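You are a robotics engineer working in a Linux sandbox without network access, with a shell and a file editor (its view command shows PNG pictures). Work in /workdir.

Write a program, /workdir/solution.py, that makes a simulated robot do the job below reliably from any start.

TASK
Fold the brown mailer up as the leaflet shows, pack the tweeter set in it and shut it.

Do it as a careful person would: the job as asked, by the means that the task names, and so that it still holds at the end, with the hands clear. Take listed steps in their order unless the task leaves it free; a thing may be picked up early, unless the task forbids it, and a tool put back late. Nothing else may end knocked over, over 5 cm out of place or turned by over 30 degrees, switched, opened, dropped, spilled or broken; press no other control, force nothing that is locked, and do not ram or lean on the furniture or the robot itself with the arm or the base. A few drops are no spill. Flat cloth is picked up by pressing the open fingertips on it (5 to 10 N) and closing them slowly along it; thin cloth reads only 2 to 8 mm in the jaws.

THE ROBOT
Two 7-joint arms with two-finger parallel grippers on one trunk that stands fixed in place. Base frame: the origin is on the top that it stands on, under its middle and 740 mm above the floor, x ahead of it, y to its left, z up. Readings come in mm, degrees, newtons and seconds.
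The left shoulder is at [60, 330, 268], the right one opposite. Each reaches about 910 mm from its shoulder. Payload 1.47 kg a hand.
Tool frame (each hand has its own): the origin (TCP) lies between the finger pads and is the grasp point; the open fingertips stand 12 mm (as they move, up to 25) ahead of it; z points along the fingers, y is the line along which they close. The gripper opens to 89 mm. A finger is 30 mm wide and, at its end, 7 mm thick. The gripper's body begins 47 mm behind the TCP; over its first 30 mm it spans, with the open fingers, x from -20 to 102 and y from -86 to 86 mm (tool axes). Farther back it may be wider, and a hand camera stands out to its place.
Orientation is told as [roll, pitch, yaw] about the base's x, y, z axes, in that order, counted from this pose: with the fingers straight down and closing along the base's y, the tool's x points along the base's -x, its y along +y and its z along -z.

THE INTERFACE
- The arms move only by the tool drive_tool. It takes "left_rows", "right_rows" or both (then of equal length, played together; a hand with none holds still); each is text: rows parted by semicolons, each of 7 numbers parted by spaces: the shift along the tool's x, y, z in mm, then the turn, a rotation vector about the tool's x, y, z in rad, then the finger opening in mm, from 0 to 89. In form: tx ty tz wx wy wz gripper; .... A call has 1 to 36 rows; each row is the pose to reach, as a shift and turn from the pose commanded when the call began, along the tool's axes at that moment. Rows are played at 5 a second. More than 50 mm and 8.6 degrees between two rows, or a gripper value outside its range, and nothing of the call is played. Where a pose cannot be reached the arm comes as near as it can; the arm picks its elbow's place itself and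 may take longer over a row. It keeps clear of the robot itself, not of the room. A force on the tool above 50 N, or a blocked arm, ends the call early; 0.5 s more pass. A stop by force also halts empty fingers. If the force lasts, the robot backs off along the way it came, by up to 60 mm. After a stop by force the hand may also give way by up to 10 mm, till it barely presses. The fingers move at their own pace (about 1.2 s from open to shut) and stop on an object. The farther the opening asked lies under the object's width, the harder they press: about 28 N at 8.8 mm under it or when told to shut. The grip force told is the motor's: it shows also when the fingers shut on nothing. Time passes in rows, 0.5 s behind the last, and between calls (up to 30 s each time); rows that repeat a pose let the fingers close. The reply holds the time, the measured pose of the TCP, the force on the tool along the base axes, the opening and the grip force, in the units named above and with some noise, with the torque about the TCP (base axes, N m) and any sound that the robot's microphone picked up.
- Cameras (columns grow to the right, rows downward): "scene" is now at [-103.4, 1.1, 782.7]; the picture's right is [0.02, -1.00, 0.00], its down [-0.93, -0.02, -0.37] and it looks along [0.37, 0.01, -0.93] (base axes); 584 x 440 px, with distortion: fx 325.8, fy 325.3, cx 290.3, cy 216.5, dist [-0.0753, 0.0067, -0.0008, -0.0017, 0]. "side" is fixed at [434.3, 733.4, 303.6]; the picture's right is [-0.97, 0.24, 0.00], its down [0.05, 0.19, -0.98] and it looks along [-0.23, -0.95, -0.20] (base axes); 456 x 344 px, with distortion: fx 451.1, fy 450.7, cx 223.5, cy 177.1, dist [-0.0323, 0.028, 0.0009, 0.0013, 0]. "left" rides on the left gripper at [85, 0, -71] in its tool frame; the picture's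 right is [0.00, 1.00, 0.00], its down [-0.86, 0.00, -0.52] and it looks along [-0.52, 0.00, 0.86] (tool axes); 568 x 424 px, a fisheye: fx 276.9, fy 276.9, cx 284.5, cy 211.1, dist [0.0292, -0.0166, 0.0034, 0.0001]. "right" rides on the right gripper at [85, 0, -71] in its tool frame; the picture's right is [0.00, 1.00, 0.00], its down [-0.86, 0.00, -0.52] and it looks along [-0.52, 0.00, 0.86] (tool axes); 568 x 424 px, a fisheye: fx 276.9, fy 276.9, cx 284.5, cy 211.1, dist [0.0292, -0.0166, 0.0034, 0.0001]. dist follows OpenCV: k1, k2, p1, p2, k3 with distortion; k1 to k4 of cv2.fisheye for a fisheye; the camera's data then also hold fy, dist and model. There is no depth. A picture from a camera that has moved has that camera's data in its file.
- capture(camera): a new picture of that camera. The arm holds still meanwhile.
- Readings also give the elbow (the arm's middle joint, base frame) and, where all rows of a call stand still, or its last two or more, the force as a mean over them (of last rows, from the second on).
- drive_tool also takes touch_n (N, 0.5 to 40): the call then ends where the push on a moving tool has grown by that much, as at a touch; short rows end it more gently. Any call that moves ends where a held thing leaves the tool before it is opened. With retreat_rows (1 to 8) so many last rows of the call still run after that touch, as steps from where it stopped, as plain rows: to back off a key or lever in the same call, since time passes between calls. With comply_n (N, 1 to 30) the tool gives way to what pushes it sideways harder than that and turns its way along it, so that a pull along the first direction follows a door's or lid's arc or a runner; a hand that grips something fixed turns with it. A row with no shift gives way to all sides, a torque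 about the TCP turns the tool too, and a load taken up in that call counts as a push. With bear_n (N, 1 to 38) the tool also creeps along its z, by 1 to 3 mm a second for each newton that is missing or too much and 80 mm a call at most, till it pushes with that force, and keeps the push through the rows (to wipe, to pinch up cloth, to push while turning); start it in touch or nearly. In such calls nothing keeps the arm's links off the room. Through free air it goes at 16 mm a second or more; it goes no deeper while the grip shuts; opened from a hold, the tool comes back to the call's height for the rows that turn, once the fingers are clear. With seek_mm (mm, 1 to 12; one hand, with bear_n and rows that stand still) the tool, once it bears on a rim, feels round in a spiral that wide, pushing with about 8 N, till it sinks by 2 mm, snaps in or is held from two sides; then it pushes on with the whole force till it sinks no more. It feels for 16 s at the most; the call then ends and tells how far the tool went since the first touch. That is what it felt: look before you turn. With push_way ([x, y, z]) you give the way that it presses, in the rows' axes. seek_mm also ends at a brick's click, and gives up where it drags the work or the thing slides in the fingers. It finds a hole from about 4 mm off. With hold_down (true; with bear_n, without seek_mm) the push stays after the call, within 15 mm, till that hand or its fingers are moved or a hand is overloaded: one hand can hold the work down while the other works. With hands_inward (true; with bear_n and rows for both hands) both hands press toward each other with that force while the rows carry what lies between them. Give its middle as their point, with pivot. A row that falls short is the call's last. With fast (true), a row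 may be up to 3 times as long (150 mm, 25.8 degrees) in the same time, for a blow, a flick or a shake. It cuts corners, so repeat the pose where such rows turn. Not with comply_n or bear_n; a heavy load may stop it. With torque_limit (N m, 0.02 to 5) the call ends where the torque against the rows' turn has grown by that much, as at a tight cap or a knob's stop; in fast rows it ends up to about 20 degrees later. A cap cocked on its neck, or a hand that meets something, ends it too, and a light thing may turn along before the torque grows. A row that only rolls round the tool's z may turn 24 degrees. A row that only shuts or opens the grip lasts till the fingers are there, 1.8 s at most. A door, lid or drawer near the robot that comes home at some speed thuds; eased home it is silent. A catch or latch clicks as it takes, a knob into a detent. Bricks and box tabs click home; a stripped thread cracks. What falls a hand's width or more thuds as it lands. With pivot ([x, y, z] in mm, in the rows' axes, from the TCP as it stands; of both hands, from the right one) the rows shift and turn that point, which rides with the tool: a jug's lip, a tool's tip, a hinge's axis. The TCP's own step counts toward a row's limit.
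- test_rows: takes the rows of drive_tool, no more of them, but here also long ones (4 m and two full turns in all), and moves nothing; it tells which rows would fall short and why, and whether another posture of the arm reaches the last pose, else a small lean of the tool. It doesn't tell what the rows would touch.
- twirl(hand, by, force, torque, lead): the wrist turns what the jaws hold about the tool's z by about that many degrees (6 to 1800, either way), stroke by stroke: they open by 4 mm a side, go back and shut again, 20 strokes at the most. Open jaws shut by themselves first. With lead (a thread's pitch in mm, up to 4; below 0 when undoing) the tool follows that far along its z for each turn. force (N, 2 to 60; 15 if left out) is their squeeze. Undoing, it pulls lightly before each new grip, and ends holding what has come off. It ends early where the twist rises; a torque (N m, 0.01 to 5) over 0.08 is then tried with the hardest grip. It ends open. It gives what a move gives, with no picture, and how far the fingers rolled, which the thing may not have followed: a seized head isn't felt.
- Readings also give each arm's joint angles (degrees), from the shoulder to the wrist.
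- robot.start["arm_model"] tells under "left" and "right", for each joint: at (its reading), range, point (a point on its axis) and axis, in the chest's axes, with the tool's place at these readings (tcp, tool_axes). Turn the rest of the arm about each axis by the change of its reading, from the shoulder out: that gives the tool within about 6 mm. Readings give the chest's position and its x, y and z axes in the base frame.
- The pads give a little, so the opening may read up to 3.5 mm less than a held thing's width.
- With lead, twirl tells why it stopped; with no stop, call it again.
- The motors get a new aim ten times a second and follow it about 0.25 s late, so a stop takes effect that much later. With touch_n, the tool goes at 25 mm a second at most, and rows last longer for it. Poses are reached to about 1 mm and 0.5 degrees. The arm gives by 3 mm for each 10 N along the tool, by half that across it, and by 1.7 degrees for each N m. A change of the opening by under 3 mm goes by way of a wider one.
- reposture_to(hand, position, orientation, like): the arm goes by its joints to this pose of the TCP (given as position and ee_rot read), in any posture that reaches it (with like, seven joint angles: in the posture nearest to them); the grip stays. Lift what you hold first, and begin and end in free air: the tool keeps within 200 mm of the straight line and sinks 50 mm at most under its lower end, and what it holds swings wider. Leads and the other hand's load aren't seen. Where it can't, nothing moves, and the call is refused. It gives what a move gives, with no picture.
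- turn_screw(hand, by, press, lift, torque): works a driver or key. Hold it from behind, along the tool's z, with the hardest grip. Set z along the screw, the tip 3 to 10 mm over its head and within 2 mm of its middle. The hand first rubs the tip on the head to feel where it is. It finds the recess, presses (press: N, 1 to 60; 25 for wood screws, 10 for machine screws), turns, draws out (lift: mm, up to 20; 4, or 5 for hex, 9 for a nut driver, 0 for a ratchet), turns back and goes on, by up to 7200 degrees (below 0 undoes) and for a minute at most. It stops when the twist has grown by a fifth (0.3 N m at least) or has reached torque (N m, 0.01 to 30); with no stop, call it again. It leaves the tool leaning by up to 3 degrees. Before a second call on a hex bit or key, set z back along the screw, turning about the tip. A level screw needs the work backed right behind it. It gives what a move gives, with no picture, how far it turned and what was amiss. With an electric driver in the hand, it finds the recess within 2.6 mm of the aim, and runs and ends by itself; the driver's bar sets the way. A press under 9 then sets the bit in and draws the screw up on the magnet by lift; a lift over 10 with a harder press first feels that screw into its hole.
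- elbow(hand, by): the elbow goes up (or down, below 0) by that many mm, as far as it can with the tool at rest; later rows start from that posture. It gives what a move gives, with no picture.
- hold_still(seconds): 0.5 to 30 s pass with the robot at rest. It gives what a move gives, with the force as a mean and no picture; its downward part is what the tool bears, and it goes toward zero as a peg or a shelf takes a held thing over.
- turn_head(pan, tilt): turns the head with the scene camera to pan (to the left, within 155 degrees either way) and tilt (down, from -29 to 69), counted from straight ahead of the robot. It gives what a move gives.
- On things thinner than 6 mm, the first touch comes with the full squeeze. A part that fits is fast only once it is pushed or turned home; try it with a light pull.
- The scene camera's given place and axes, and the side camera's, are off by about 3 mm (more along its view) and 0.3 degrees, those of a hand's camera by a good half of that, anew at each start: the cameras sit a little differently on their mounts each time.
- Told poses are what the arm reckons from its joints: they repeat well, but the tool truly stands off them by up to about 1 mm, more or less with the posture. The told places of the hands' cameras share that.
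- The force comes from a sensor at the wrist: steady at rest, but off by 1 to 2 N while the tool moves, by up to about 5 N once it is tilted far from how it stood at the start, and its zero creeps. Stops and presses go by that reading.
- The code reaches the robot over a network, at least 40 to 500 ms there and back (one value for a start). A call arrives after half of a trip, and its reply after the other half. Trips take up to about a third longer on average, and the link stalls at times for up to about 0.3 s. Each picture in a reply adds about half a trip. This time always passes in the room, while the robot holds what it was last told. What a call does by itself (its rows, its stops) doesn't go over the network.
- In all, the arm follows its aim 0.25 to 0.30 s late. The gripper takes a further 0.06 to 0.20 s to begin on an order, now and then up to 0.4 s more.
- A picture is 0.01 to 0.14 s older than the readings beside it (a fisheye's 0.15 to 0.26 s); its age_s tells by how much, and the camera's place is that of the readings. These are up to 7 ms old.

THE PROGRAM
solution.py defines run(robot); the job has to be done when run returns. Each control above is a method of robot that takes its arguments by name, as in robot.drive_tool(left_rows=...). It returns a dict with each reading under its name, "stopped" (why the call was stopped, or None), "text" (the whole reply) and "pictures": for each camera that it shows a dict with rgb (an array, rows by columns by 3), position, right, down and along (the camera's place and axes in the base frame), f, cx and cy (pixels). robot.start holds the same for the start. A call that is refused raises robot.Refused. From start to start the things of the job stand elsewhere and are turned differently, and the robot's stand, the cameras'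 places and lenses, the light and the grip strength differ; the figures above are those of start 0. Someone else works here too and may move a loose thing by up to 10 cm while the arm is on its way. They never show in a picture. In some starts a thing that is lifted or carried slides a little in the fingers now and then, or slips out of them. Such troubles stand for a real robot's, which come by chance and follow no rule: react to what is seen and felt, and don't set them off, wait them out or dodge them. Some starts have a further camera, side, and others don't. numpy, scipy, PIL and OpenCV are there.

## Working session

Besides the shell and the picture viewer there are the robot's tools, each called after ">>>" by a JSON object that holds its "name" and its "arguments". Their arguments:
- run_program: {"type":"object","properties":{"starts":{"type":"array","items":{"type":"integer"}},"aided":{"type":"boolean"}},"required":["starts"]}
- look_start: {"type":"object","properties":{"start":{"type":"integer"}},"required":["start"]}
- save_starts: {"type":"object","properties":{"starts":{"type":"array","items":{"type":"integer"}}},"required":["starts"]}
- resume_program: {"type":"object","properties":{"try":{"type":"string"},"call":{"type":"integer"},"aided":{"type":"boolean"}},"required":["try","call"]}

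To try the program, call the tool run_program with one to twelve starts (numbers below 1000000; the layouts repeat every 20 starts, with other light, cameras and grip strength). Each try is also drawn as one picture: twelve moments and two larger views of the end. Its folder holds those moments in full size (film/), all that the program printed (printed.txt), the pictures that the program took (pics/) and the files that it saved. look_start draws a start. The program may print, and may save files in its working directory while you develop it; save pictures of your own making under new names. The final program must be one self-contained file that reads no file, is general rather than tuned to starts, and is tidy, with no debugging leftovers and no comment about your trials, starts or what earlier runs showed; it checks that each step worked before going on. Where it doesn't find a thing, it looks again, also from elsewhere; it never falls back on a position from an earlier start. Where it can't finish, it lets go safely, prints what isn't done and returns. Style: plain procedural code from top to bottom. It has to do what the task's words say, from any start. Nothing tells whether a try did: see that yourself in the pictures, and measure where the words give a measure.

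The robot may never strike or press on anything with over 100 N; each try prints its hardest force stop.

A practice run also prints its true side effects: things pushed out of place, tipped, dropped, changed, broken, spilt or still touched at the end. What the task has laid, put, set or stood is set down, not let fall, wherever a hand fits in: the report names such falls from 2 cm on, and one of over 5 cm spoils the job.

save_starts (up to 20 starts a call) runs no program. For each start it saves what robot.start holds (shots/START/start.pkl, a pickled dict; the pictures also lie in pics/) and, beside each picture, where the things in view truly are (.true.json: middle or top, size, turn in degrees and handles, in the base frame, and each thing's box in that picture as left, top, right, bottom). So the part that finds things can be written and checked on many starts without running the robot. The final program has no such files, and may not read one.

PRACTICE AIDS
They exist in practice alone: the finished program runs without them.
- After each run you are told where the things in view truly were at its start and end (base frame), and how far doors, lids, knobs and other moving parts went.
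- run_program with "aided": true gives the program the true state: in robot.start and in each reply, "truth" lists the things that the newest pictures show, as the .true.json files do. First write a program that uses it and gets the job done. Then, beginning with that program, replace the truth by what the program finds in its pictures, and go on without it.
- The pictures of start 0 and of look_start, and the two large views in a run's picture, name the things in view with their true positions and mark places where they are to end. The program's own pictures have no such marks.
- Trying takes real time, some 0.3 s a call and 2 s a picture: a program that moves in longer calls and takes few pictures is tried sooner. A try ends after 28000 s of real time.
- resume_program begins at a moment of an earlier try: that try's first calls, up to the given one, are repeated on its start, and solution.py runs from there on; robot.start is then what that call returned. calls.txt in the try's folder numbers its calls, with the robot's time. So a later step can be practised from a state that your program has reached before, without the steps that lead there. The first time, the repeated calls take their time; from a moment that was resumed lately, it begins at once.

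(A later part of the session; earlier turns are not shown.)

>>> {"name": "run_program", "arguments": {"starts": [500,501,502,503,504,505,506,507,508,509]}}

```text
start 500: the program ran to its end; ended at 1786 s after 735 calls; force stops 3, the hardest at 50 N; side effects: none; picture: runs/080_start500/film.png
truly, at the start (base frame, mm): brown mailer middle [227.0, -166.0, 2.0], turned 115.0 degrees; tweeter set middle [171.0, 163.0, 19.0], turned -160.0 degrees; brown mailer inside top [223.0, -167.0, 3.0], turned 115.0 degrees; brown mailer left inner wall middle [304.0, -333.0, 2.0], turned to 0.0 degrees (shut 90.0, open 0.0); brown mailer left wall top middle [291.0, -306.0, 2.0], turned to 0.0 degrees (shut 90.0, open 0.0); brown mailer left front ear middle [351.0, -240.0, 2.0], turned to -0.0 degrees (shut 90.0, open 0.0); brown mailer front wall middle [302.0, -131.0, 2.0], turned to 0.0 degrees (shut 90.0, open 0.0); brown mailer right front ear middle [251.0, -23.0, 2.0], turned to -0.0 degrees (shut 90.0, open 0.0); brown mailer left outer wall middle [279.0, -279.0, 2.0], turned to -0.0 degrees (shut 90.0, open 0.0); brown mailer left back ear middle [202.0, -309.0, 2.0], turned to 0.0 degrees (shut 90.0, open 0.0); brown mailer right outer wall middle [174.0, -52.0, 2.0], turned to -0.0 degrees (shut 90.0, open 0.0); brown mailer right wall top middle [162.0, -25.0, 2.0], turned to 0.0 degrees (shut 90.0, open 0.0); brown mailer right inner wall middle [150.0, 2.0, 2.0], turned to 0.0 degrees (shut 90.0, open 0.0)
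truly, at the end (base frame, mm): brown mailer middle [274.0, -45.0, 2.0], turned -91.0 degrees; tweeter set middle [273.0, -41.0, 22.0], turned -91.0 degrees; brown mailer inside top [278.0, -45.0, 3.0], turned -91.0 degrees; brown mailer right wall top middle [272.0, -140.0, 55.0], turned to 80.4 degrees (shut 90.0, open 0.0); brown mailer right outer wall middle [272.0, -144.0, 28.0], turned to 89.5 degrees (shut 90.0, open 0.0); brown mailer right back ear middle [305.0, -141.0, 28.0], turned to 89.5 degrees (shut 90.0, open 0.0); brown mailer right lid wing middle [275.0, -131.0, 33.0], turned to 94.1 degrees (shut 90.0, open 0.0); brown mailer right inner wall middle [273.0, -137.0, 30.0], turned to 98.8 degrees (shut 90.0, open 0.0); brown mailer right front ear middle [241.0, -140.0, 27.0], turned to 89.5 degrees (shut 90.0, open 0.0); brown mailer left wall top middle [276.0, 50.0, 55.0], turned to 80.1 degrees (shut 90.0, open 0.0); brown mailer lid middle [278.0, -45.0, 53.0], turned to 93.9 degrees (shut 90.0, open 0.0); brown mailer left outer wall middle [276.0, 53.0, 28.0], turned to 89.5 degrees (shut 90.0, open 0.0); brown mailer left back ear middle [309.0, 49.0, 28.0], turned to 89.5 degrees (shut 90.0, open 0.0); brown mailer left inner wall middle [276.0, 46.0, 30.0], turned to 99.1 degrees (shut 90.0, open 0.0); brown mailer left lid wing middle [279.0, 40.0, 33.0], turned to 94.6 degrees (shut 90.0, open 0.0); brown mailer back wall middle [332.0, -46.0, 28.0], turned to 88.1 degrees (shut 90.0, open 0.0)
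truly, parts that move: brown mailer left inner wall turns from 90 (shut) to 0 (open) degrees: 0 at the start, -0.3 to 110.1 on the way, 99.1 at the end; brown mailer left wall top turns from 90 (shut) to 0 (open) degrees: 0 at the start, -0.6 to 98.1 on the way, 80.1 at the end; brown mailer left front ear turns from 90 (shut) to 0 (open) degrees: -0 at the start, -56.8 to 147.5 on the way, 89.5 at the end; brown mailer front wall turns from 90 (shut) to 0 (open) degrees: 0 at the start, 0 to 154.1 on the way, 90 at the end; brown mailer right front ear turns from 90 (shut) to 0 (open) degrees: -0 at the start, -56.8 to 149.1 on the way, 89.5 at the end; brown mailer left outer wall turns from 90 (shut) to 0 (open) degrees: -0 at the start, -0 to 90.5 on the way, 89.5 at the end; brown mailer left back ear turns from 90 (shut) to 0 (open) degrees: 0 at the start, -27 to 149.6 on the way, 89.5 at the end; brown mailer right outer wall turns from 90 (shut) to 0 (open) degrees: -0 at the start, -0 to 90.5 on the way, 89.5 at the end
The tweeter set is packed and the mailer is shut.

start 501: the program ran to its end; ended at 1629 s after 752 calls; force stops 0; side effects: none; picture: runs/080_start501/film.png
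truly, at the start (base frame, mm): brown mailer middle [199.0, -104.0, 2.0], turned 103.0 degrees; tweeter set middle [203.0, 166.0, 19.0], turned -177.0 degrees; brown mailer inside top [196.0, -105.0, 3.0], turned 103.0 degrees; brown mailer left front ear middle [306.0, -202.0, 2.0], turned to -0.0 degrees (shut 90.0, open 0.0); brown mailer left inner wall middle [241.0, -283.0, 2.0], turned to 0.0 degrees (shut 90.0, open 0.0); brown mailer left wall top middle [234.0, -255.0, 2.0], turned to 0.0 degrees (shut 90.0, open 0.0); brown mailer left outer wall middle [228.0, -226.0, 2.0], turned to -0.0 degrees (shut 90.0, open 0.0); brown mailer right front ear middle [252.0, 31.0, 2.0], turned to -0.0 degrees (shut 90.0, open 0.0); brown mailer front wall middle [280.0, -85.0, 2.0], turned to 0.0 degrees (shut 90.0, open 0.0); brown mailer left back ear middle [147.0, -239.0, 2.0], turned to 0.0 degrees (shut 90.0, open 0.0); brown mailer right outer wall middle [171.0, 18.0, 2.0], turned to -0.0 degrees (shut 90.0, open 0.0); brown mailer right wall top middle [165.0, 47.0, 2.0], turned to 0.0 degrees (shut 90.0, open 0.0); brown mailer right inner wall middle [158.0, 76.0, 2.0], turned to 0.0 degrees (shut 90.0, open 0.0); brown mailer back wall middle [118.0, -123.0, 2.0], turned to -0.0 degrees (shut 90.0, open 0.0); brown mailer left lid wing middle [62.0, -245.0, 2.0], turned to 0.0 degrees (shut 90.0, open 0.0); brown mailer right back ear middle [93.0, -6.0, 2.0], turned to 0.0 degrees (shut 90.0, open 0.0)
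truly, at the end (base frame, mm): brown mailer middle [279.0, -44.0, 2.0], turned -91.0 degrees; tweeter set middle [276.0, -41.0, 22.0], turned -92.0 degrees; brown mailer inside top [283.0, -44.0, 3.0], turned -91.0 degrees; brown mailer right wall top middle [277.0, -139.0, 55.0], turned to 80.6 degrees (shut 90.0, open 0.0); brown mailer right outer wall middle [277.0, -142.0, 28.0], turned to 89.5 degrees (shut 90.0, open 0.0); brown mailer right back ear middle [310.0, -140.0, 28.0], turned to 89.5 degrees (shut 90.0, open 0.0); brown mailer right lid wing middle [281.0, -129.0, 33.0], turned to 93.7 degrees (shut 90.0, open 0.0); brown mailer right inner wall middle [277.0, -135.0, 30.0], turned to 98.5 degrees (shut 90.0, open 0.0); brown mailer right front ear middle [245.0, -138.0, 27.0], turned to 89.5 degrees (shut 90.0, open 0.0); brown mailer left wall top middle [282.0, 52.0, 55.0], turned to 80.8 degrees (shut 90.0, open 0.0); brown mailer lid middle [284.0, -44.0, 52.0], turned to 95.4 degrees (shut 90.0, open 0.0); brown mailer left outer wall middle [282.0, 55.0, 28.0], turned to 89.5 degrees (shut 90.0, open 0.0); brown mailer left back ear middle [315.0, 51.0, 28.0], turned to 89.5 degrees (shut 90.0, open 0.0); brown mailer left inner wall middle [282.0, 48.0, 30.0], turned to 98.4 degrees (shut 90.0, open 0.0); brown mailer left lid wing middle [285.0, 42.0, 33.0], turned to 94.8 degrees (shut 90.0, open 0.0); brown mailer left front ear middle [250.0, 52.0, 27.0], turned to 89.5 degrees (shut 90.0, open 0.0)
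truly, parts that move: brown mailer left front ear turns from 90 (shut) to 0 (open) degrees: -0 at the start, -51.8 to 149.3 on the way, 89.5 at the end; brown mailer left inner wall turns from 90 (shut) to 0 (open) degrees: 0 at the start, -0.6 to 110.1 on the way, 98.4 at the end; brown mailer left wall top turns from 90 (shut) to 0 (open) degrees: 0 at the start, -0.7 to 98.2 on the way, 80.8 at the end; brown mailer left outer wall turns from 90 (shut) to 0 (open) degrees: -0 at the start, -0 to 90.5 on the way, 89.5 at the end; brown mailer right front ear turns from 90 (shut) to 0 (open) degrees: -0 at the start, -51.8 to 148.6 on the way, 89.5 at the end; brown mailer front wall turns from 90 (shut) to 0 (open) degrees: 0 at the start, 0 to 152.7 on the way, 90 at the end; brown mailer left back ear turns from 90 (shut) to 0 (open) degrees: 0 at the start, -25.4 to 153.8 on the way, 89.5 at the end; brown mailer right outer wall turns from 90 (shut) to 0 (open) degrees: -0 at the start, -0 to 90.5 on the way, 89.5 at the end
The tweeter set is packed and the mailer is shut.

start 502: the program ran to its end; ended at 1693 s after 736 calls; force stops 1, the hardest at 50 N; side effects: none; picture: runs/080_start502/film.png
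truly, at the start (base frame, mm): brown mailer middle [188.0, -150.0, 2.0], turned 104.0 degrees; tweeter set middle [218.0, 144.0, 19.0], turned 36.0 degrees; brown mailer inside top [184.0, -151.0, 3.0], turned 104.0 degrees; brown mailer front wall middle [268.0, -130.0, 2.0], turned to 0.0 degrees (shut 90.0, open 0.0); brown mailer right front ear middle [238.0, -14.0, 2.0], turned to -0.0 degrees (shut 90.0, open 0.0); brown mailer left front ear middle [297.0, -246.0, 2.0], turned to -0.0 degrees (shut 90.0, open 0.0); brown mailer left inner wall middle [233.0, -329.0, 2.0], turned to 0.0 degrees (shut 90.0, open 0.0); brown mailer left wall top middle [226.0, -301.0, 2.0], turned to 0.0 degrees (shut 90.0, open 0.0); brown mailer right outer wall middle [157.0, -29.0, 2.0], turned to -0.0 degrees (shut 90.0, open 0.0); brown mailer right wall top middle [150.0, 0.0, 2.0], turned to 0.0 degrees (shut 90.0, open 0.0); brown mailer left outer wall middle [219.0, -272.0, 2.0], turned to -0.0 degrees (shut 90.0, open 0.0); brown mailer right inner wall middle [143.0, 28.0, 2.0], turned to 0.0 degrees (shut 90.0, open 0.0)
truly, at the end (base frame, mm): brown mailer middle [282.0, -45.0, 2.0], turned -92.0 degrees; tweeter set middle [280.0, -41.0, 22.0], turned 88.0 degrees; brown mailer inside top [286.0, -45.0, 3.0], turned -92.0 degrees; brown mailer right wall top middle [278.0, -140.0, 55.0], turned to 80.8 degrees (shut 90.0, open 0.0); brown mailer right outer wall middle [278.0, -144.0, 28.0], turned to 89.5 degrees (shut 90.0, open 0.0); brown mailer right back ear middle [312.0, -142.0, 28.0], turned to 89.5 degrees (shut 90.0, open 0.0); brown mailer right inner wall middle [279.0, -137.0, 30.0], turned to 98.3 degrees (shut 90.0, open 0.0); brown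 mailer right lid wing middle [283.0, -129.0, 33.0], turned to 100.2 degrees (shut 90.0, open 0.0); brown mailer right front ear middle [247.0, -139.0, 27.0], turned to 89.5 degrees (shut 90.0, open 0.0); brown mailer left wall top middle [286.0, 50.0, 55.0], turned to 79.8 degrees (shut 90.0, open 0.0); brown mailer lid middle [287.0, -45.0, 52.0], turned to 95.6 degrees (shut 90.0, open 0.0); brown mailer left outer wall middle [286.0, 53.0, 28.0], turned to 89.5 degrees (shut 90.0, open 0.0); brown mailer left back ear middle [319.0, 48.0, 28.0], turned to 89.5 degrees (shut 90.0, open 0.0); brown mailer left inner wall middle [286.0, 46.0, 30.0], turned to 99.3 degrees (shut 90.0, open 0.0); brown mailer left front ear middle [254.0, 51.0, 27.0], turned to 89.5 degrees (shut 90.0, open 0.0); brown mailer back wall middle [340.0, -48.0, 28.0], turned to 86.8 degrees (shut 90.0, open 0.0)
truly, parts that move: brown mailer front wall turns from 90 (shut) to 0 (open) degrees: 0 at the start, 0 to 152.3 on the way, 90.2 at the end; brown mailer right front ear turns from 90 (shut) to 0 (open) degrees: -0 at the start, -50.4 to 147.7 on the way, 89.5 at the end; brown mailer left front ear turns from 90 (shut) to 0 (open) degrees: -0 at the start, -50.4 to 148.3 on the way, 89.5 at the end; brown mailer left inner wall turns from 90 (shut) to 0 (open) degrees: 0 at the start, -0.4 to 109.4 on the way, 99.3 at the end; brown mailer left wall top turns from 90 (shut) to 0 (open) degrees: 0 at the start, -0.6 to 98.3 on the way, 79.8 at the end; brown mailer right outer wall turns from 90 (shut) to 0 (open) degrees: -0 at the start, -0 to 90.5 on the way, 89.5 at the end; brown mailer right wall top turns from 90 (shut) to 0 (open) degrees: 0 at the start, -0.1 to 98.3 on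 the way, 80.8 at the end; brown mailer left outer wall turns from 90 (shut) to 0 (open) degrees: -0 at the start, -0 to 90.5 on the way, 89.5 at the end
The tweeter set is packed and the mailer is shut.

start 503: the program ran to its end; ended at 1955 s after 747 calls; force stops 2, the hardest at 50 N; side effects: none; picture: runs/080_start503/film.png
truly, at the start (base frame, mm): brown mailer middle [140.0, -47.0, 2.0], turned 106.0 degrees; tweeter set middle [186.0, 316.0, 19.0], turned -46.0 degrees; brown mailer inside top [136.0, -48.0, 3.0], turned 106.0 degrees; brown mailer right front ear middle [185.0, 91.0, 2.0], turned to -0.0 degrees (shut 90.0, open 0.0)
truly, at the end (base frame, mm): brown mailer middle [277.0, -43.0, 2.0], turned -92.0 degrees; tweeter set middle [273.0, -43.0, 22.0], turned -92.0 degrees; brown mailer inside top [281.0, -43.0, 3.0], turned -92.0 degrees; brown mailer right wall top middle [274.0, -139.0, 55.0], turned to 80.1 degrees (shut 90.0, open 0.0); brown mailer right outer wall middle [274.0, -142.0, 28.0], turned to 89.5 degrees (shut 90.0, open 0.0); brown mailer right back ear middle [307.0, -139.0, 28.0], turned to 89.5 degrees (shut 90.0, open 0.0); brown mailer right inner wall middle [274.0, -135.0, 30.0], turned to 99.1 degrees (shut 90.0, open 0.0); brown mailer right lid wing middle [278.0, -128.0, 33.0], turned to 95.7 degrees (shut 90.0, open 0.0); brown mailer right front ear middle [242.0, -137.0, 27.0], turned to 89.5 degrees (shut 90.0, open 0.0); brown mailer left wall top middle [279.0, 52.0, 55.0], turned to 80.4 degrees (shut 90.0, open 0.0); brown mailer lid middle [281.0, -43.0, 52.0], turned to 95.3 degrees (shut 90.0, open 0.0); brown mailer left outer wall middle [280.0, 55.0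, 28.0], turned to 89.5 degrees (shut 90.0, open 0.0); brown mailer left back ear middle [312.0, 51.0, 28.0], turned to 89.5 degrees (shut 90.0, open 0.0); brown mailer left inner wall middle [279.0, 48.0, 30.0], turned to 98.7 degrees (shut 90.0, open 0.0); brown mailer left lid wing middle [283.0, 42.0, 33.0], turned to 93.1 degrees (shut 90.0, open 0.0); brown mailer left front ear middle [248.0, 53.0, 27.0], turned to 89.5 degrees (shut 90.0, open 0.0)
truly, parts that move: brown mailer right front ear turns from 90 (shut) to 0 (open) degrees: -0 at the start, -58.9 to 153.8 on the way, 89.5 at the end; brown mailer right inner wall turns from 90 (shut) to 0 (open) degrees: 0 at the start, -0.4 to 109.7 on the way, 99.1 at the end; brown mailer right wall top turns from 90 (shut) to 0 (open) degrees: 0 at the start, 0 to 98.1 on the way, 80.1 at the end; brown mailer right outer wall turns from 90 (shut) to 0 (open) degrees: -0 at the start, -0 to 90.5 on the way, 89.5 at the end; brown mailer front wall turns from 90 (shut) to 0 (open) degrees: 0 at the start, 0 to 154.7 on the way, 90.1 at the end; brown mailer right back ear turns from 90 (shut) to 0 (open) degrees: 0 at the start, -27.4 to 152.2 on the way, 89.5 at the end; brown mailer left inner wall turns from 90 (shut) to 0 (open) degrees: 0 at the start, -0.4 to 109.3 on the way, 98.7 at the end; brown mailer left front ear turns from 90 (shut) to 0 (open) degrees: -0 at the start, -58.9 to 148.8 on the way, 89.5 at the end
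bringing the blank within reach: stopped in row 4 (right hand): the arm was blocked (arm near the robot's body); trying again
The tweeter set is packed and the mailer is shut.

start 504: the program ran to its end; ended at 1781 s after 692 calls; force stops 0; side effects: none; picture: runs/080_start504/film.png
truly, at the start (base frame, mm): brown mailer middle [279.0, -168.0, 2.0], turned 80.0 degrees; tweeter set middle [155.0, 154.0, 19.0], turned 138.0 degrees; brown mailer inside top [275.0, -168.0, 3.0], turned 80.0 degrees; brown mailer right inner wall middle [312.0, 13.0, 2.0], turned to 0.0 degrees (shut 90.0, open 0.0); brown mailer right wall top middle [307.0, -16.0, 2.0], turned to 0.0 degrees (shut 90.0, open 0.0); brown mailer right front ear middle [381.0, -65.0, 2.0], turned to -0.0 degrees (shut 90.0, open 0.0); brown mailer right outer wall middle [302.0, -45.0, 2.0], turned to -0.0 degrees (shut 90.0, open 0.0); brown mailer left front ear middle [338.0, -301.0, 2.0], turned to -0.0 degrees (shut 90.0, open 0.0); brown mailer left outer wall middle [257.0, -291.0, 2.0], turned to -0.0 degrees (shut 90.0, open 0.0); brown mailer left wall top middle [251.0, -321.0, 2.0], turned to 0.0 degrees (shut 90.0, open 0.0); brown mailer right back ear middle [220.0, -36.0, 2.0], turned to 0.0 degrees (shut 90.0, open 0.0); brown mailer left inner wall middle [246.0, -349.0, 2.0], turned to 0.0 degrees (shut 90.0, open 0.0); brown mailer front wall middle [361.0, -183.0, 2.0], turned to 0.0 degrees (shut 90.0, open 0.0); brown mailer left back ear middle [177.0, -271.0, 2.0], turned to 0.0 degrees (shut 90.0, open 0.0); brown mailer back wall middle [197.0, -153.0, 2.0], turned to -0.0 degrees (shut 90.0, open 0.0); brown mailer right lid wing middle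 [135.0, -34.0, 2.0], turned to 0.0 degrees (shut 90.0, open 0.0)
truly, at the end (base frame, mm): brown mailer middle [277.0, -46.0, 2.0], turned -91.0 degrees; tweeter set middle [276.0, -43.0, 22.0], turned -91.0 degrees; brown mailer inside top [281.0, -46.0, 3.0], turned -91.0 degrees; brown mailer right wall top middle [274.0, -141.0, 55.0], turned to 80.3 degrees (shut 90.0, open 0.0); brown mailer right outer wall middle [274.0, -144.0, 28.0], turned to 89.5 degrees (shut 90.0, open 0.0); brown mailer right back ear middle [307.0, -142.0, 28.0], turned to 89.5 degrees (shut 90.0, open 0.0); brown mailer right lid wing middle [277.0, -132.0, 33.0], turned to 94.1 degrees (shut 90.0, open 0.0); brown mailer right inner wall middle [274.0, -137.0, 30.0], turned to 98.8 degrees (shut 90.0, open 0.0); brown mailer right front ear middle [243.0, -140.0, 27.0], turned to 89.5 degrees (shut 90.0, open 0.0); brown mailer left wall top middle [279.0, 49.0, 55.0], turned to 81.0 degrees (shut 90.0, open 0.0); brown mailer lid middle [280.0, -46.0, 52.0], turned to 94.4 degrees (shut 90.0, open 0.0); brown mailer left outer wall middle [279.0, 53.0, 28.0], turned to 89.5 degrees (shut 90.0, open 0.0); brown mailer left back ear middle [312.0, 48.0, 28.0], turned to 89.5 degrees (shut 90.0, open 0.0); brown mailer left inner wall middle [279.0, 45.0, 30.0], turned to 98.1 degrees (shut 90.0, open 0.0); brown mailer back wall middle [334.0, -47.0, 28.0], turned to 88.0 degrees (shut 90.0, open 0.0); brown mailer left lid wing middle [282.0, 40.0, 33.0], turned to 94.1 degrees (shut 90.0, open 0.0)
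truly, parts that move: brown mailer right inner wall turns from 90 (shut) to 0 (open) degrees: 0 at the start, -0.6 to 110.1 on the way, 98.8 at the end; brown mailer right wall top turns from 90 (shut) to 0 (open) degrees: 0 at the start, 0 to 98.2 on the way, 80.3 at the end; brown mailer right front ear turns from 90 (shut) to 0 (open) degrees: -0 at the start, -54.1 to 152.7 on the way, 89.5 at the end; brown mailer right outer wall turns from 90 (shut) to 0 (open) degrees: -0 at the start, -0 to 90.5 on the way, 89.5 at the end; brown mailer left front ear turns from 90 (shut) to 0 (open) degrees: -0 at the start, -54.1 to 146.6 on the way, 89.5 at the end; brown mailer left outer wall turns from 90 (shut) to 0 (open) degrees: -0 at the start, -0 to 90.5 on the way, 89.5 at the end; brown mailer left wall top turns from 90 (shut) to 0 (open) degrees: 0 at the start, -0.5 to 98.1 on the way, 81 at the end; brown mailer right back ear turns from 90 (shut) to 0 (open) degrees: 0 at the start, -27.8 to 153.4 on the way, 89.5 at the end
The tweeter set is packed and the mailer is shut.

start 505: the program ran to its end; ended at 1858 s after 855 calls; force stops 1, the hardest at 50 N; side effects: none; picture: runs/080_start505/film.png
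truly, at the start (base frame, mm): brown mailer middle [239.0, -241.0, 2.0], turned 71.0 degrees; tweeter set middle [171.0, 118.0, 19.0], turned -99.0 degrees; brown mailer inside top [236.0, -240.0, 3.0], turned 71.0 degrees; brown mailer left front ear middle [279.0, -381.0, 2.0], turned to -0.0 degrees (shut 90.0, open 0.0); brown mailer right front ear middle [355.0, -154.0, 2.0], turned to -0.0 degrees (shut 90.0, open 0.0); brown mailer right inner wall middle [298.0, -67.0, 2.0], turned to 0.0 degrees (shut 90.0, open 0.0); brown mailer right wall top middle [289.0, -94.0, 2.0], turned to 0.0 degrees (shut 90.0, open 0.0); brown mailer right outer wall middle [279.0, -123.0, 2.0], turned to -0.0 degrees (shut 90.0, open 0.0); brown mailer left inner wall middle [180.0, -416.0, 2.0], turned to 0.0 degrees (shut 90.0, open 0.0); brown mailer left wall top middle [190.0, -388.0, 2.0], turned to 0.0 degrees (shut 90.0, open 0.0); brown mailer left outer wall middle [199.0, -359.0, 2.0], turned to -0.0 degrees (shut 90.0, open 0.0); brown mailer front wall middle [318.0, -268.0, 2.0], turned to 0.0 degrees (shut 90.0, open 0.0); brown mailer right back ear middle [200.0, -102.0, 2.0], turned to 0.0 degrees (shut 90.0, open 0.0); brown mailer left back ear middle [124.0, -328.0, 2.0], turned to 0.0 degrees (shut 90.0, open 0.0)
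truly, at the end (base frame, mm): brown mailer middle [276.0, -42.0, 2.0], turned -91.0 degrees; tweeter set middle [276.0, -44.0, 22.0], turned -91.0 degrees; brown mailer inside top [280.0, -42.0, 3.0], turned -91.0 degrees; brown mailer right wall top middle [274.0, -137.0, 55.0], turned to 80.8 degrees (shut 90.0, open 0.0); brown mailer right outer wall middle [274.0, -140.0, 28.0], turned to 89.5 degrees (shut 90.0, open 0.0); brown mailer right back ear middle [307.0, -138.0, 28.0], turned to 89.5 degrees (shut 90.0, open 0.0); brown mailer right lid wing middle [279.0, -128.0, 33.0], turned to 92.5 degrees (shut 90.0, open 0.0); brown mailer right inner wall middle [274.0, -133.0, 30.0], turned to 98.3 degrees (shut 90.0, open 0.0); brown mailer right front ear middle [242.0, -136.0, 27.0], turned to 89.5 degrees (shut 90.0, open 0.0); brown mailer left wall top middle [277.0, 53.0, 55.0], turned to 80.8 degrees (shut 90.0, open 0.0); brown mailer lid middle [281.0, -42.0, 52.0], turned to 96.6 degrees (shut 90.0, open 0.0); brown mailer left outer wall middle [277.0, 57.0, 28.0], turned to 89.5 degrees (shut 90.0, open 0.0); brown mailer left back ear middle [311.0, 53.0, 28.0], turned to 89.5 degrees (shut 90.0, open 0.0); brown mailer left inner wall middle [277.0, 50.0, 30.0], turned to 98.3 degrees (shut 90.0, open 0.0); brown mailer left lid wing middle [282.0, 44.0, 33.0], turned to 92.5 degrees (shut 90.0, open 0.0); brown mailer left front ear middle [246.0, 54.0, 27.0], turned to 89.5 degrees (shut 90.0, open 0.0)
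truly, parts that move: brown mailer left front ear turns from 90 (shut) to 0 (open) degrees: -0 at the start, -51.2 to 147.4 on the way, 89.5 at the end; brown mailer right front ear turns from 90 (shut) to 0 (open) degrees: -0 at the start, -51.2 to 145.9 on the way, 89.5 at the end; brown mailer right inner wall turns from 90 (shut) to 0 (open) degrees: 0 at the start, -1.2 to 110.1 on the way, 98.3 at the end; brown mailer right wall top turns from 90 (shut) to 0 (open) degrees: 0 at the start, 0 to 98.1 on the way, 80.8 at the end; brown mailer right outer wall turns from 90 (shut) to 0 (open) degrees: -0 at the start, -0.1 to 90.5 on the way, 89.5 at the end; brown mailer left inner wall turns from 90 (shut) to 0 (open) degrees: 0 at the start, -0.4 to 110.3 on the way, 98.3 at the end; brown mailer left wall top turns from 90 (shut) to 0 (open) degrees: 0 at the start, -0.6 to 98.2 on the way, 80.8 at the end; brown mailer left outer wall turns from 90 (shut) to 0 (open) degrees: -0 at the start, -0 to 90.5 on the way, 89.5 at the end
Not done: shutting the lid, and what follows it.

start 506: the program ran to its end; ended at 1800 s after 726 calls; force stops 0; side effects: none; picture: runs/080_start506/film.png
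truly, at the start (base frame, mm): brown mailer middle [216.0, -187.0, 2.0], turned 79.0 degrees; tweeter set middle [219.0, 189.0, 19.0], turned -170.0 degrees; brown mailer inside top [212.0, -187.0, 3.0], turned 79.0 degrees; brown mailer right front ear middle [320.0, -86.0, 2.0], turned to -0.0 degrees (shut 90.0, open 0.0); brown mailer right inner wall middle [253.0, -7.0, 2.0], turned to 0.0 degrees (shut 90.0, open 0.0); brown mailer right wall top middle [247.0, -35.0, 2.0], turned to 0.0 degrees (shut 90.0, open 0.0); brown mailer right outer wall middle [241.0, -65.0, 2.0], turned to -0.0 degrees (shut 90.0, open 0.0); brown mailer front wall middle [298.0, -204.0, 2.0], turned to 0.0 degrees (shut 90.0, open 0.0); brown mailer left front ear middle [273.0, -321.0, 2.0], turned to -0.0 degrees (shut 90.0, open 0.0); brown mailer right back ear middle [160.0, -54.0, 2.0], turned to 0.0 degrees (shut 90.0, open 0.0); brown mailer left inner wall middle [180.0, -368.0, 2.0], turned to 0.0 degrees (shut 90.0, open 0.0); brown mailer left wall top middle [186.0, -339.0, 2.0], turned to 0.0 degrees (shut 90.0, open 0.0); brown mailer left outer wall middle [192.0, -310.0, 2.0], turned to -0.0 degrees (shut 90.0, open 0.0)
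truly, at the end (base frame, mm): brown mailer middle [277.0, -46.0, 2.0], turned -91.0 degrees; tweeter set middle [273.0, -43.0, 22.0], turned -91.0 degrees; brown mailer inside top [281.0, -46.0, 3.0], turned -91.0 degrees; brown mailer right wall top middle [275.0, -141.0, 55.0], turned to 80.4 degrees (shut 90.0, open 0.0); brown mailer right outer wall middle [275.0, -145.0, 28.0], turned to 89.5 degrees (shut 90.0, open 0.0); brown mailer right back ear middle [308.0, -142.0, 28.0], turned to 89.5 degrees (shut 90.0, open 0.0); brown mailer right inner wall middle [275.0, -138.0, 30.0], turned to 98.7 degrees (shut 90.0, open 0.0); brown mailer right lid wing middle [279.0, -129.0, 33.0], turned to 101.5 degrees (shut 90.0, open 0.0); brown mailer right front ear middle [243.0, -140.0, 27.0], turned to 89.5 degrees (shut 90.0, open 0.0); brown mailer left wall top middle [279.0, 49.0, 55.0], turned to 80.4 degrees (shut 90.0, open 0.0); brown mailer lid middle [281.0, -46.0, 52.0], turned to 94.9 degrees (shut 90.0, open 0.0); brown mailer left outer wall middle [280.0, 52.0, 28.0], turned to 89.5 degrees (shut 90.0, open 0.0); brown mailer left back ear middle [312.0, 48.0, 28.0], turned to 89.5 degrees (shut 90.0, open 0.0); brown mailer left inner wall middle [279.0, 45.0, 30.0], turned to 98.7 degrees (shut 90.0, open 0.0); brown mailer back wall middle [335.0, -47.0, 28.0], turned to 87.5 degrees (shut 90.0, open 0.0); brown mailer left lid wing middle [283.0, 39.0, 33.0], turned to 94.3 degrees (shut 90.0, open 0.0)
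truly, parts that move: brown mailer right front ear turns from 90 (shut) to 0 (open) degrees: -0 at the start, -52.5 to 149.1 on the way, 89.5 at the end; brown mailer right inner wall turns from 90 (shut) to 0 (open) degrees: 0 at the start, -0.7 to 109.2 on the way, 98.7 at the end; brown mailer right wall top turns from 90 (shut) to 0 (open) degrees: 0 at the start, 0 to 98.1 on the way, 80.4 at the end; brown mailer right outer wall turns from 90 (shut) to 0 (open) degrees: -0 at the start, -0.1 to 90.5 on the way, 89.5 at the end; brown mailer front wall turns from 90 (shut) to 0 (open) degrees: 0 at the start, 0 to 152.9 on the way, 90.5 at the end; brown mailer left front ear turns from 90 (shut) to 0 (open) degrees: -0 at the start, -52.5 to 148.8 on the way, 89.5 at the end; brown mailer right back ear turns from 90 (shut) to 0 (open) degrees: 0 at the start, -27.8 to 151.5 on the way, 89.5 at the end; brown mailer left inner wall turns from 90 (shut) to 0 (open) degrees: 0 at the start, -0.3 to 109.3 on the way, 98.7 at the end
moving the tweeter set aside: the fingers came down on the tweeter set; trying again
The tweeter set is packed and the mailer is shut.

start 507: the program ran to its end; ended at 1685 s after 784 calls; force stops 0; side effects: none; picture: runs/080_start507/film.png
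truly, at the start (base frame, mm): brown mailer middle [246.0, -151.0, 2.0], turned 79.0 degrees; tweeter set middle [205.0, 242.0, 19.0], turned 65.0 degrees; brown mailer inside top [242.0, -150.0, 3.0], turned 79.0 degrees; brown mailer left front ear middle [305.0, -283.0, 2.0], turned to -0.0 degrees (shut 90.0, open 0.0); brown mailer front wall middle [328.0, -166.0, 2.0], turned to 0.0 degrees (shut 90.0, open 0.0); brown mailer left outer wall middle [224.0, -274.0, 2.0], turned to -0.0 degrees (shut 90.0, open 0.0); brown mailer right front ear middle [349.0, -48.0, 2.0], turned to -0.0 degrees (shut 90.0, open 0.0); brown mailer left wall top middle [218.0, -303.0, 2.0], turned to 0.0 degrees (shut 90.0, open 0.0); brown mailer right inner wall middle [280.0, 30.0, 2.0], turned to 0.0 degrees (shut 90.0, open 0.0); brown mailer right wall top middle [275.0, 1.0, 2.0], turned to 0.0 degrees (shut 90.0, open 0.0); brown mailer left inner wall middle [213.0, -332.0, 2.0], turned to 0.0 degrees (shut 90.0, open 0.0); brown mailer right outer wall middle [269.0, -28.0, 2.0], turned to -0.0 degrees (shut 90.0, open 0.0); brown mailer left back ear middle [144.0, -254.0, 2.0], turned to 0.0 degrees (shut 90.0, open 0.0); brown mailer right back ear middle [188.0, -18.0, 2.0], turned to 0.0 degrees (shut 90.0, open 0.0); brown mailer back wall middle [165.0, -136.0, 2.0], turned to -0.0 degrees (shut 90.0, open 0.0); brown mailer right lid wing middle [103.0, -16.0, 2.0], turned to 0.0 degrees (shut 90.0, open 0.0)
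truly, at the end (base frame, mm): brown mailer middle [278.0, -48.0, 2.0], turned -92.0 degrees; tweeter set middle [275.0, -47.0, 22.0], turned -92.0 degrees; brown mailer inside top [282.0, -48.0, 3.0], turned -92.0 degrees; brown mailer right wall top middle [274.0, -143.0, 55.0], turned to 80.4 degrees (shut 90.0, open 0.0); brown mailer right outer wall middle [274.0, -147.0, 28.0], turned to 89.5 degrees (shut 90.0, open 0.0); brown mailer right back ear middle [307.0, -144.0, 28.0], turned to 89.5 degrees (shut 90.0, open 0.0); brown mailer right lid wing middle [278.0, -135.0, 33.0], turned to 91.7 degrees (shut 90.0, open 0.0); brown mailer right inner wall middle [274.0, -139.0, 30.0], turned to 98.8 degrees (shut 90.0, open 0.0); brown mailer right front ear middle [243.0, -142.0, 27.0], turned to 89.5 degrees (shut 90.0, open 0.0); brown mailer left wall top middle [282.0, 47.0, 55.0], turned to 81.2 degrees (shut 90.0, open 0.0); brown mailer lid middle [282.0, -48.0, 52.0], turned to 94.8 degrees (shut 90.0, open 0.0); brown mailer left outer wall middle [282.0, 50.0, 28.0], turned to 89.5 degrees (shut 90.0, open 0.0); brown mailer back wall middle [336.0, -50.0, 28.0], turned to 87.4 degrees (shut 90.0, open 0.0); brown mailer left back ear middle [314.0, 46.0, 28.0], turned to 89.5 degrees (shut 90.0, open 0.0); brown mailer left inner wall middle [281.0, 43.0, 30.0], turned to 97.9 degrees (shut 90.0, open 0.0); brown mailer left lid wing middle [285.0, 38.0, 33.0], turned to 93.1 degrees (shut 90.0, open 0.0)
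truly, parts that move: brown mailer left front ear turns from 90 (shut) to 0 (open) degrees: -0 at the start, -50.8 to 146.3 on the way, 89.5 at the end; brown mailer front wall turns from 90 (shut) to 0 (open) degrees: 0 at the start, 0 to 152.4 on the way, 90.1 at the end; brown mailer left outer wall turns from 90 (shut) to 0 (open) degrees: -0 at the start, -0 to 90.5 on the way, 89.5 at the end; brown mailer right front ear turns from 90 (shut) to 0 (open) degrees: -0 at the start, -50.8 to 146.5 on the way, 89.5 at the end; brown mailer left wall top turns from 90 (shut) to 0 (open) degrees: 0 at the start, -0.6 to 98.2 on the way, 81.2 at the end; brown mailer right inner wall turns from 90 (shut) to 0 (open) degrees: 0 at the start, -1.3 to 109.6 on the way, 98.8 at the end; brown mailer right wall top turns from 90 (shut) to 0 (open) degrees: 0 at the start, 0 to 98.1 on the way, 80.4 at the end; brown mailer left inner wall turns from 90 (shut) to 0 (open) degrees: 0 at the start, -0.2 to 110.3 on the way, 97.9 at the end
The tweeter set is packed and the mailer is shut.

start 508: the program ran to its end; ended at 1694 s after 690 calls; force stops 0; side effects: none; picture: runs/080_start508/film.png
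truly, at the start (base frame, mm): brown mailer middle [182.0, -96.0, 2.0], turned 61.0 degrees; tweeter set middle [261.0, 292.0, 19.0], turned -55.0 degrees; brown mailer inside top [179.0, -94.0, 3.0], turned 61.0 degrees; brown mailer front wall middle [255.0, -135.0, 2.0], turned to 0.0 degrees (shut 90.0, open 0.0); brown mailer right front ear middle [311.0, -30.0, 2.0], turned to -0.0 degrees (shut 90.0, open 0.0); brown mailer left front ear middle [197.0, -240.0, 2.0], turned to -0.0 degrees (shut 90.0, open 0.0); brown mailer right outer wall middle [242.0, 14.0, 2.0], turned to -0.0 degrees (shut 90.0, open 0.0); brown mailer right inner wall middle [271.0, 66.0, 2.0], turned to 0.0 degrees (shut 90.0, open 0.0); brown mailer right wall top middle [257.0, 40.0, 2.0], turned to 0.0 degrees (shut 90.0, open 0.0); brown mailer left outer wall middle [122.0, -205.0, 2.0], turned to -0.0 degrees (shut 90.0, open 0.0); brown mailer left wall top middle [108.0, -232.0, 2.0], turned to 0.0 degrees (shut 90.0, open 0.0); brown mailer back wall middle [109.0, -56.0, 2.0], turned to -0.0 degrees (shut 90.0, open 0.0); brown mailer right back ear middle [168.0, 48.0, 2.0], turned to 0.0 degrees (shut 90.0, open 0.0); brown mailer left inner wall middle [94.0, -257.0, 2.0], turned to 0.0 degrees (shut 90.0, open 0.0)
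truly, at the end (base frame, mm): brown mailer middle [276.0, -44.0, 2.0], turned -91.0 degrees; tweeter set middle [275.0, -43.0, 22.0], turned -90.0 degrees; brown mailer inside top [280.0, -44.0, 3.0], turned -91.0 degrees; brown mailer right wall top middle [275.0, -139.0, 55.0], turned to 80.6 degrees (shut 90.0, open 0.0); brown mailer right outer wall middle [274.0, -142.0, 28.0], turned to 89.5 degrees (shut 90.0, open 0.0); brown mailer right back ear middle [307.0, -139.0, 27.0], turned to 89.5 degrees (shut 90.0, open 0.0); brown mailer right inner wall middle [275.0, -135.0, 30.0], turned to 98.5 degrees (shut 90.0, open 0.0); brown mailer right lid wing middle [277.0, -129.0, 33.0], turned to 95.4 degrees (shut 90.0, open 0.0); brown mailer right front ear middle [243.0, -138.0, 26.0], turned to 89.5 degrees (shut 90.0, open 0.0); brown mailer left wall top middle [277.0, 52.0, 55.0], turned to 79.8 degrees (shut 90.0, open 0.0); brown mailer lid middle [279.0, -44.0, 52.0], turned to 93.8 degrees (shut 90.0, open 0.0); brown mailer left outer wall middle [277.0, 55.0, 28.0], turned to 89.6 degrees (shut 90.0, open 0.0); brown mailer left back ear middle [309.0, 51.0, 27.0], turned to 89.5 degrees (shut 90.0, open 0.0); brown mailer left inner wall middle [277.0, 48.0, 30.0], turned to 99.3 degrees (shut 90.0, open 0.0); brown mailer left lid wing middle [279.0, 42.0, 33.0], turned to 93.9 degrees (shut 90.0, open 0.0); brown mailer left front ear middle [246.0, 52.0, 26.0], turned to 89.5 degrees (shut 90.0, open 0.0)
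truly, parts that move: brown mailer front wall turns from 90 (shut) to 0 (open) degrees: 0 at the start, 0 to 154.3 on the way, 90.6 at the end; brown mailer right front ear turns from 90 (shut) to 0 (open) degrees: -0 at the start, -57.3 to 152.9 on the way, 89.5 at the end; brown mailer left front ear turns from 90 (shut) to 0 (open) degrees: -0 at the start, -57.3 to 144.4 on the way, 89.5 at the end; brown mailer right outer wall turns from 90 (shut) to 0 (open) degrees: -0 at the start, -0 to 90.5 on the way, 89.5 at the end; brown mailer right inner wall turns from 90 (shut) to 0 (open) degrees: 0 at the start, -1.1 to 110 on the way, 98.5 at the end; brown mailer right wall top turns from 90 (shut) to 0 (open) degrees: 0 at the start, -0.1 to 98.1 on the way, 80.6 at the end; brown mailer left outer wall turns from 90 (shut) to 0 (open) degrees: -0 at the start, -0 to 90.5 on the way, 89.6 at the end; brown mailer left wall top turns from 90 (shut) to 0 (open) degrees: 0 at the start, -0.5 to 94.6 on the way, 79.8 at the end
The tweeter set is packed and the mailer is shut.

start 509: the program ran to its end; ended at 1474 s after 681 calls; force stops 0; side effects: none; picture: runs/080_start509/film.png
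truly, at the start (base frame, mm): brown mailer middle [218.0, -128.0, 2.0], turned 109.0 degrees; tweeter set middle [257.0, 106.0, 19.0], turned 138.0 degrees; brown mailer inside top [214.0, -130.0, 3.0], turned 109.0 degrees; brown mailer left inner wall middle [278.0, -303.0, 2.0], turned to 0.0 degrees (shut 90.0, open 0.0); brown mailer left wall top middle [268.0, -275.0, 2.0], turned to 0.0 degrees (shut 90.0, open 0.0); brown mailer left front ear middle [334.0, -215.0, 2.0], turned to -0.0 degrees (shut 90.0, open 0.0); brown mailer left outer wall middle [259.0, -247.0, 2.0], turned to -0.0 degrees (shut 90.0, open 0.0); brown mailer front wall middle [296.0, -101.0, 2.0], turned to 0.0 degrees (shut 90.0, open 0.0); brown mailer right front ear middle [256.0, 11.0, 2.0], turned to -0.0 degrees (shut 90.0, open 0.0); brown mailer left back ear middle [180.0, -268.0, 2.0], turned to 0.0 degrees (shut 90.0, open 0.0); brown mailer right outer wall middle [177.0, -10.0, 2.0], turned to -0.0 degrees (shut 90.0, open 0.0); brown mailer right wall top middle [167.0, 18.0, 2.0], turned to 0.0 degrees (shut 90.0, open 0.0); brown mailer left lid wing middle [96.0, -283.0, 2.0], turned to 0.0 degrees (shut 90.0, open 0.0); brown mailer right inner wall middle [158.0, 46.0, 2.0], turned to 0.0 degrees (shut 90.0, open 0.0); brown mailer back wall middle [139.0, -156.0, 2.0], turned to -0.0 degrees (shut 90.0, open 0.0)
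truly, at the end (base frame, mm): brown mailer middle [273.0, -48.0, 2.0], turned -91.0 degrees; tweeter set middle [269.0, -44.0, 22.0], turned -91.0 degrees; brown mailer inside top [277.0, -48.0, 3.0], turned -91.0 degrees; brown mailer right wall top middle [271.0, -143.0, 55.0], turned to 80.8 degrees (shut 90.0, open 0.0); brown mailer right outer wall middle [271.0, -146.0, 28.0], turned to 89.5 degrees (shut 90.0, open 0.0); brown mailer right back ear middle [304.0, -144.0, 28.0], turned to 89.5 degrees (shut 90.0, open 0.0); brown mailer right inner wall middle [271.0, -139.0, 30.0], turned to 98.3 degrees (shut 90.0, open 0.0); brown mailer right lid wing middle [275.0, -133.0, 33.0], turned to 96.3 degrees (shut 90.0, open 0.0); brown mailer right front ear middle [240.0, -142.0, 27.0], turned to 89.5 degrees (shut 90.0, open 0.0); brown mailer left wall top middle [275.0, 47.0, 55.0], turned to 80.4 degrees (shut 90.0, open 0.0); brown mailer lid middle [277.0, -48.0, 52.0], turned to 94.7 degrees (shut 90.0, open 0.0); brown mailer left outer wall middle [275.0, 51.0, 28.0], turned to 89.5 degrees (shut 90.0, open 0.0); brown mailer back wall middle [331.0, -49.0, 28.0], turned to 87.7 degrees (shut 90.0, open 0.0); brown mailer left back ear middle [308.0, 47.0, 28.0], turned to 89.5 degrees (shut 90.0, open 0.0); brown mailer left inner wall middle [275.0, 44.0, 30.0], turned to 98.7 degrees (shut 90.0, open 0.0); brown mailer left lid wing middle [278.0, 38.0, 33.0], turned to 94.1 degrees (shut 90.0, open 0.0)
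truly, parts that move: brown mailer left inner wall turns from 90 (shut) to 0 (open) degrees: 0 at the start, 0 to 109.3 on the way, 98.7 at the end; brown mailer left wall top turns from 90 (shut) to 0 (open) degrees: 0 at the start, -0.5 to 98.2 on the way, 80.4 at the end; brown mailer left front ear turns from 90 (shut) to 0 (open) degrees: -0 at the start, -52.8 to 148.3 on the way, 89.5 at the end; brown mailer left outer wall turns from 90 (shut) to 0 (open) degrees: -0 at the start, -0 to 90.5 on the way, 89.5 at the end; brown mailer front wall turns from 90 (shut) to 0 (open) degrees: 0 at the start, 0 to 153 on the way, 90.1 at the end; brown mailer right front ear turns from 90 (shut) to 0 (open) degrees: -0 at the start, -52.8 to 149.7 on the way, 89.5 at the end; brown mailer left back ear turns from 90 (shut) to 0 (open) degrees: 0 at the start, -27.8 to 152.1 on the way, 89.5 at the end; brown mailer right outer wall turns from 90 (shut) to 0 (open) degrees: -0 at the start, -0 to 90.5 on the way, 89.5 at the end
The tweeter set is packed and the mailer is shut.
```

```bash
cd /workdir; cmp solution.py dev/final_d.py && echo same; timeout 15 python3 -c "
from PIL import Image
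import glob
m=Image.new('RGB',(1600,1500))
for i in range(10):
    a=Image.open('runs/080_start50%d/film.png'%i).convert('RGB'); w,h=a.size
    m.paste(a.crop((0,int(h*0.62),w,h)).resize((800,300)),(800*(i%2),300*(i//2)))
m.save('dev/ends080.png')"
```

```text
same
```

View /workdir/dev/ends080.png

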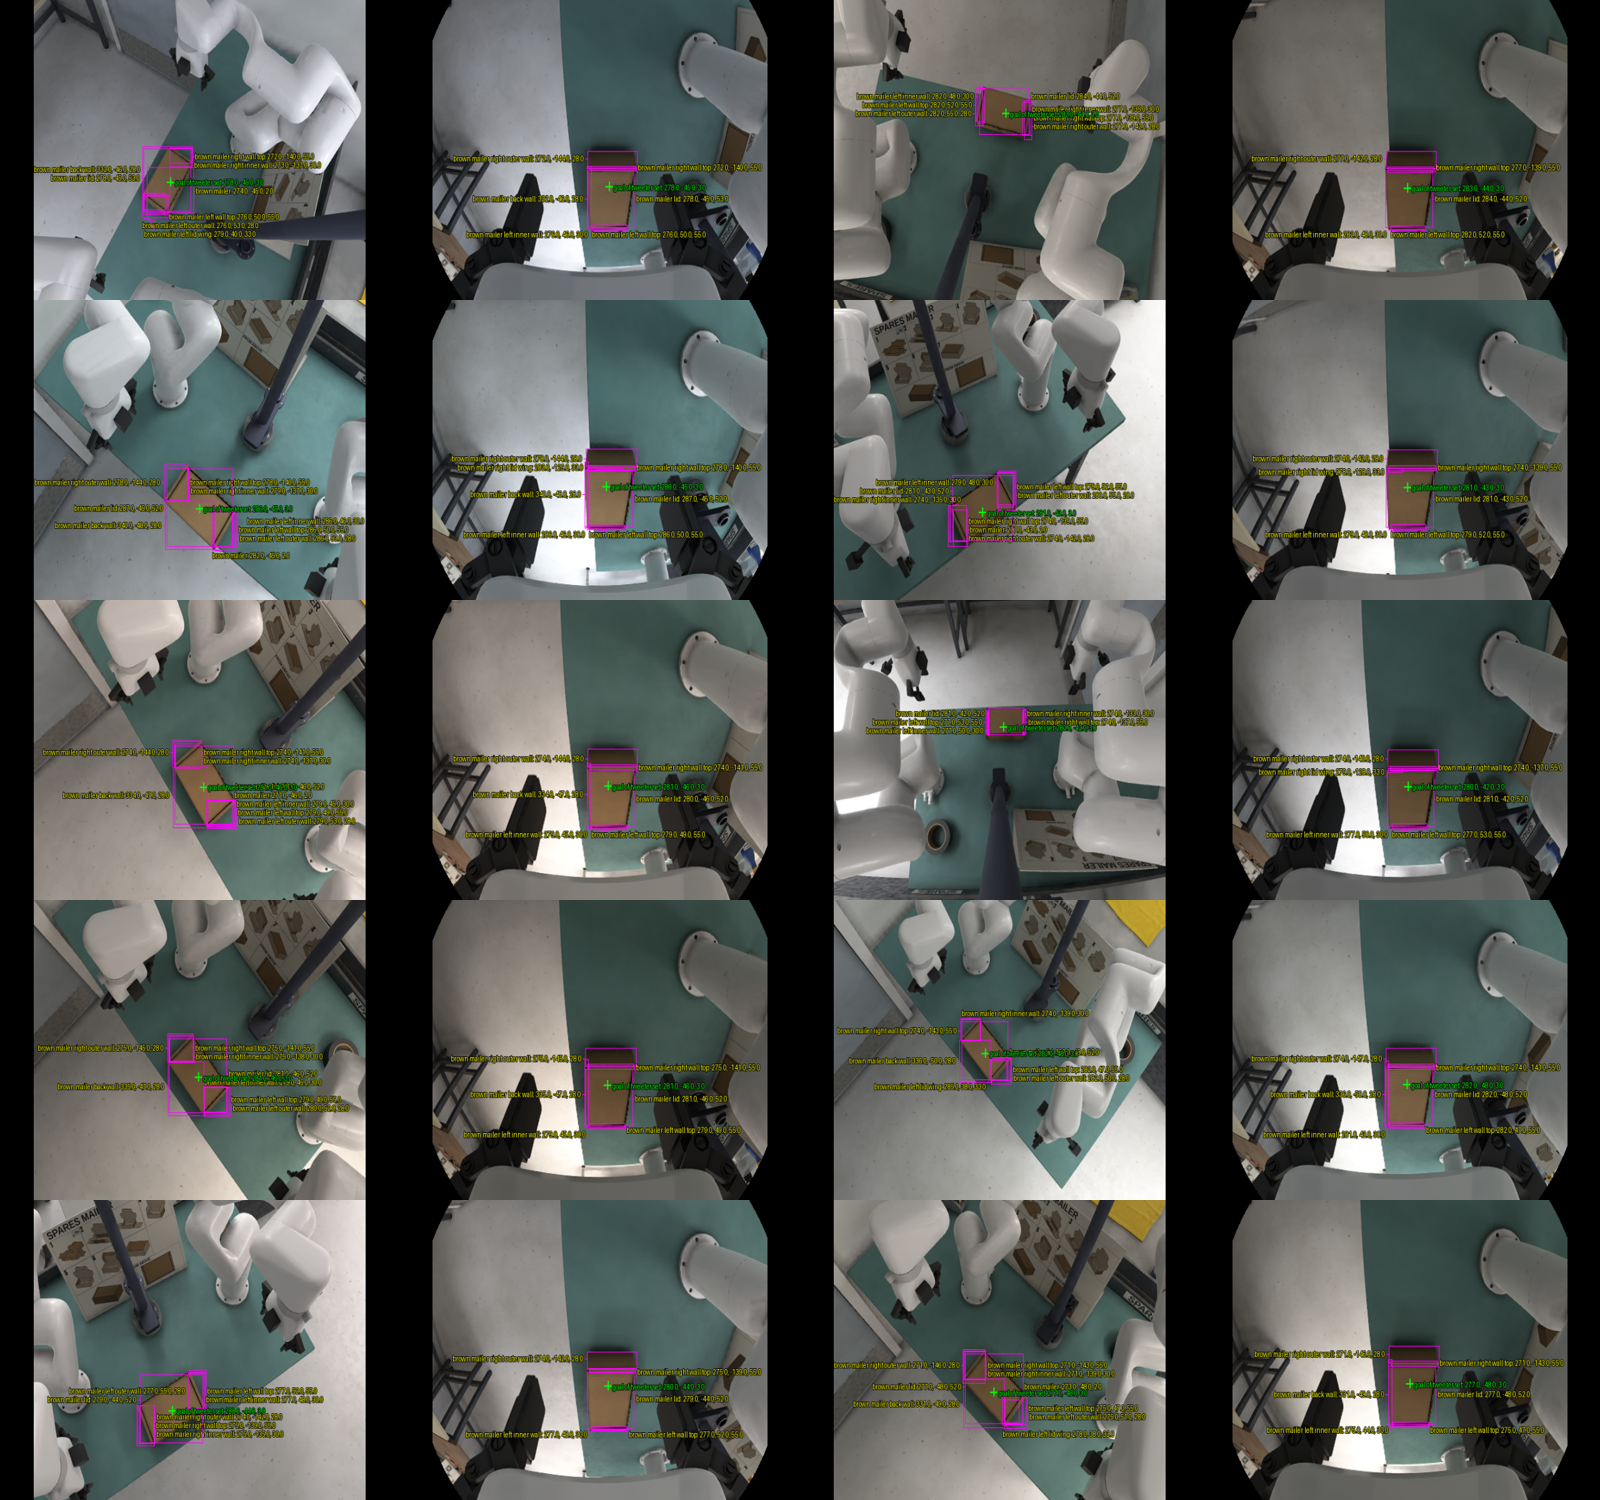

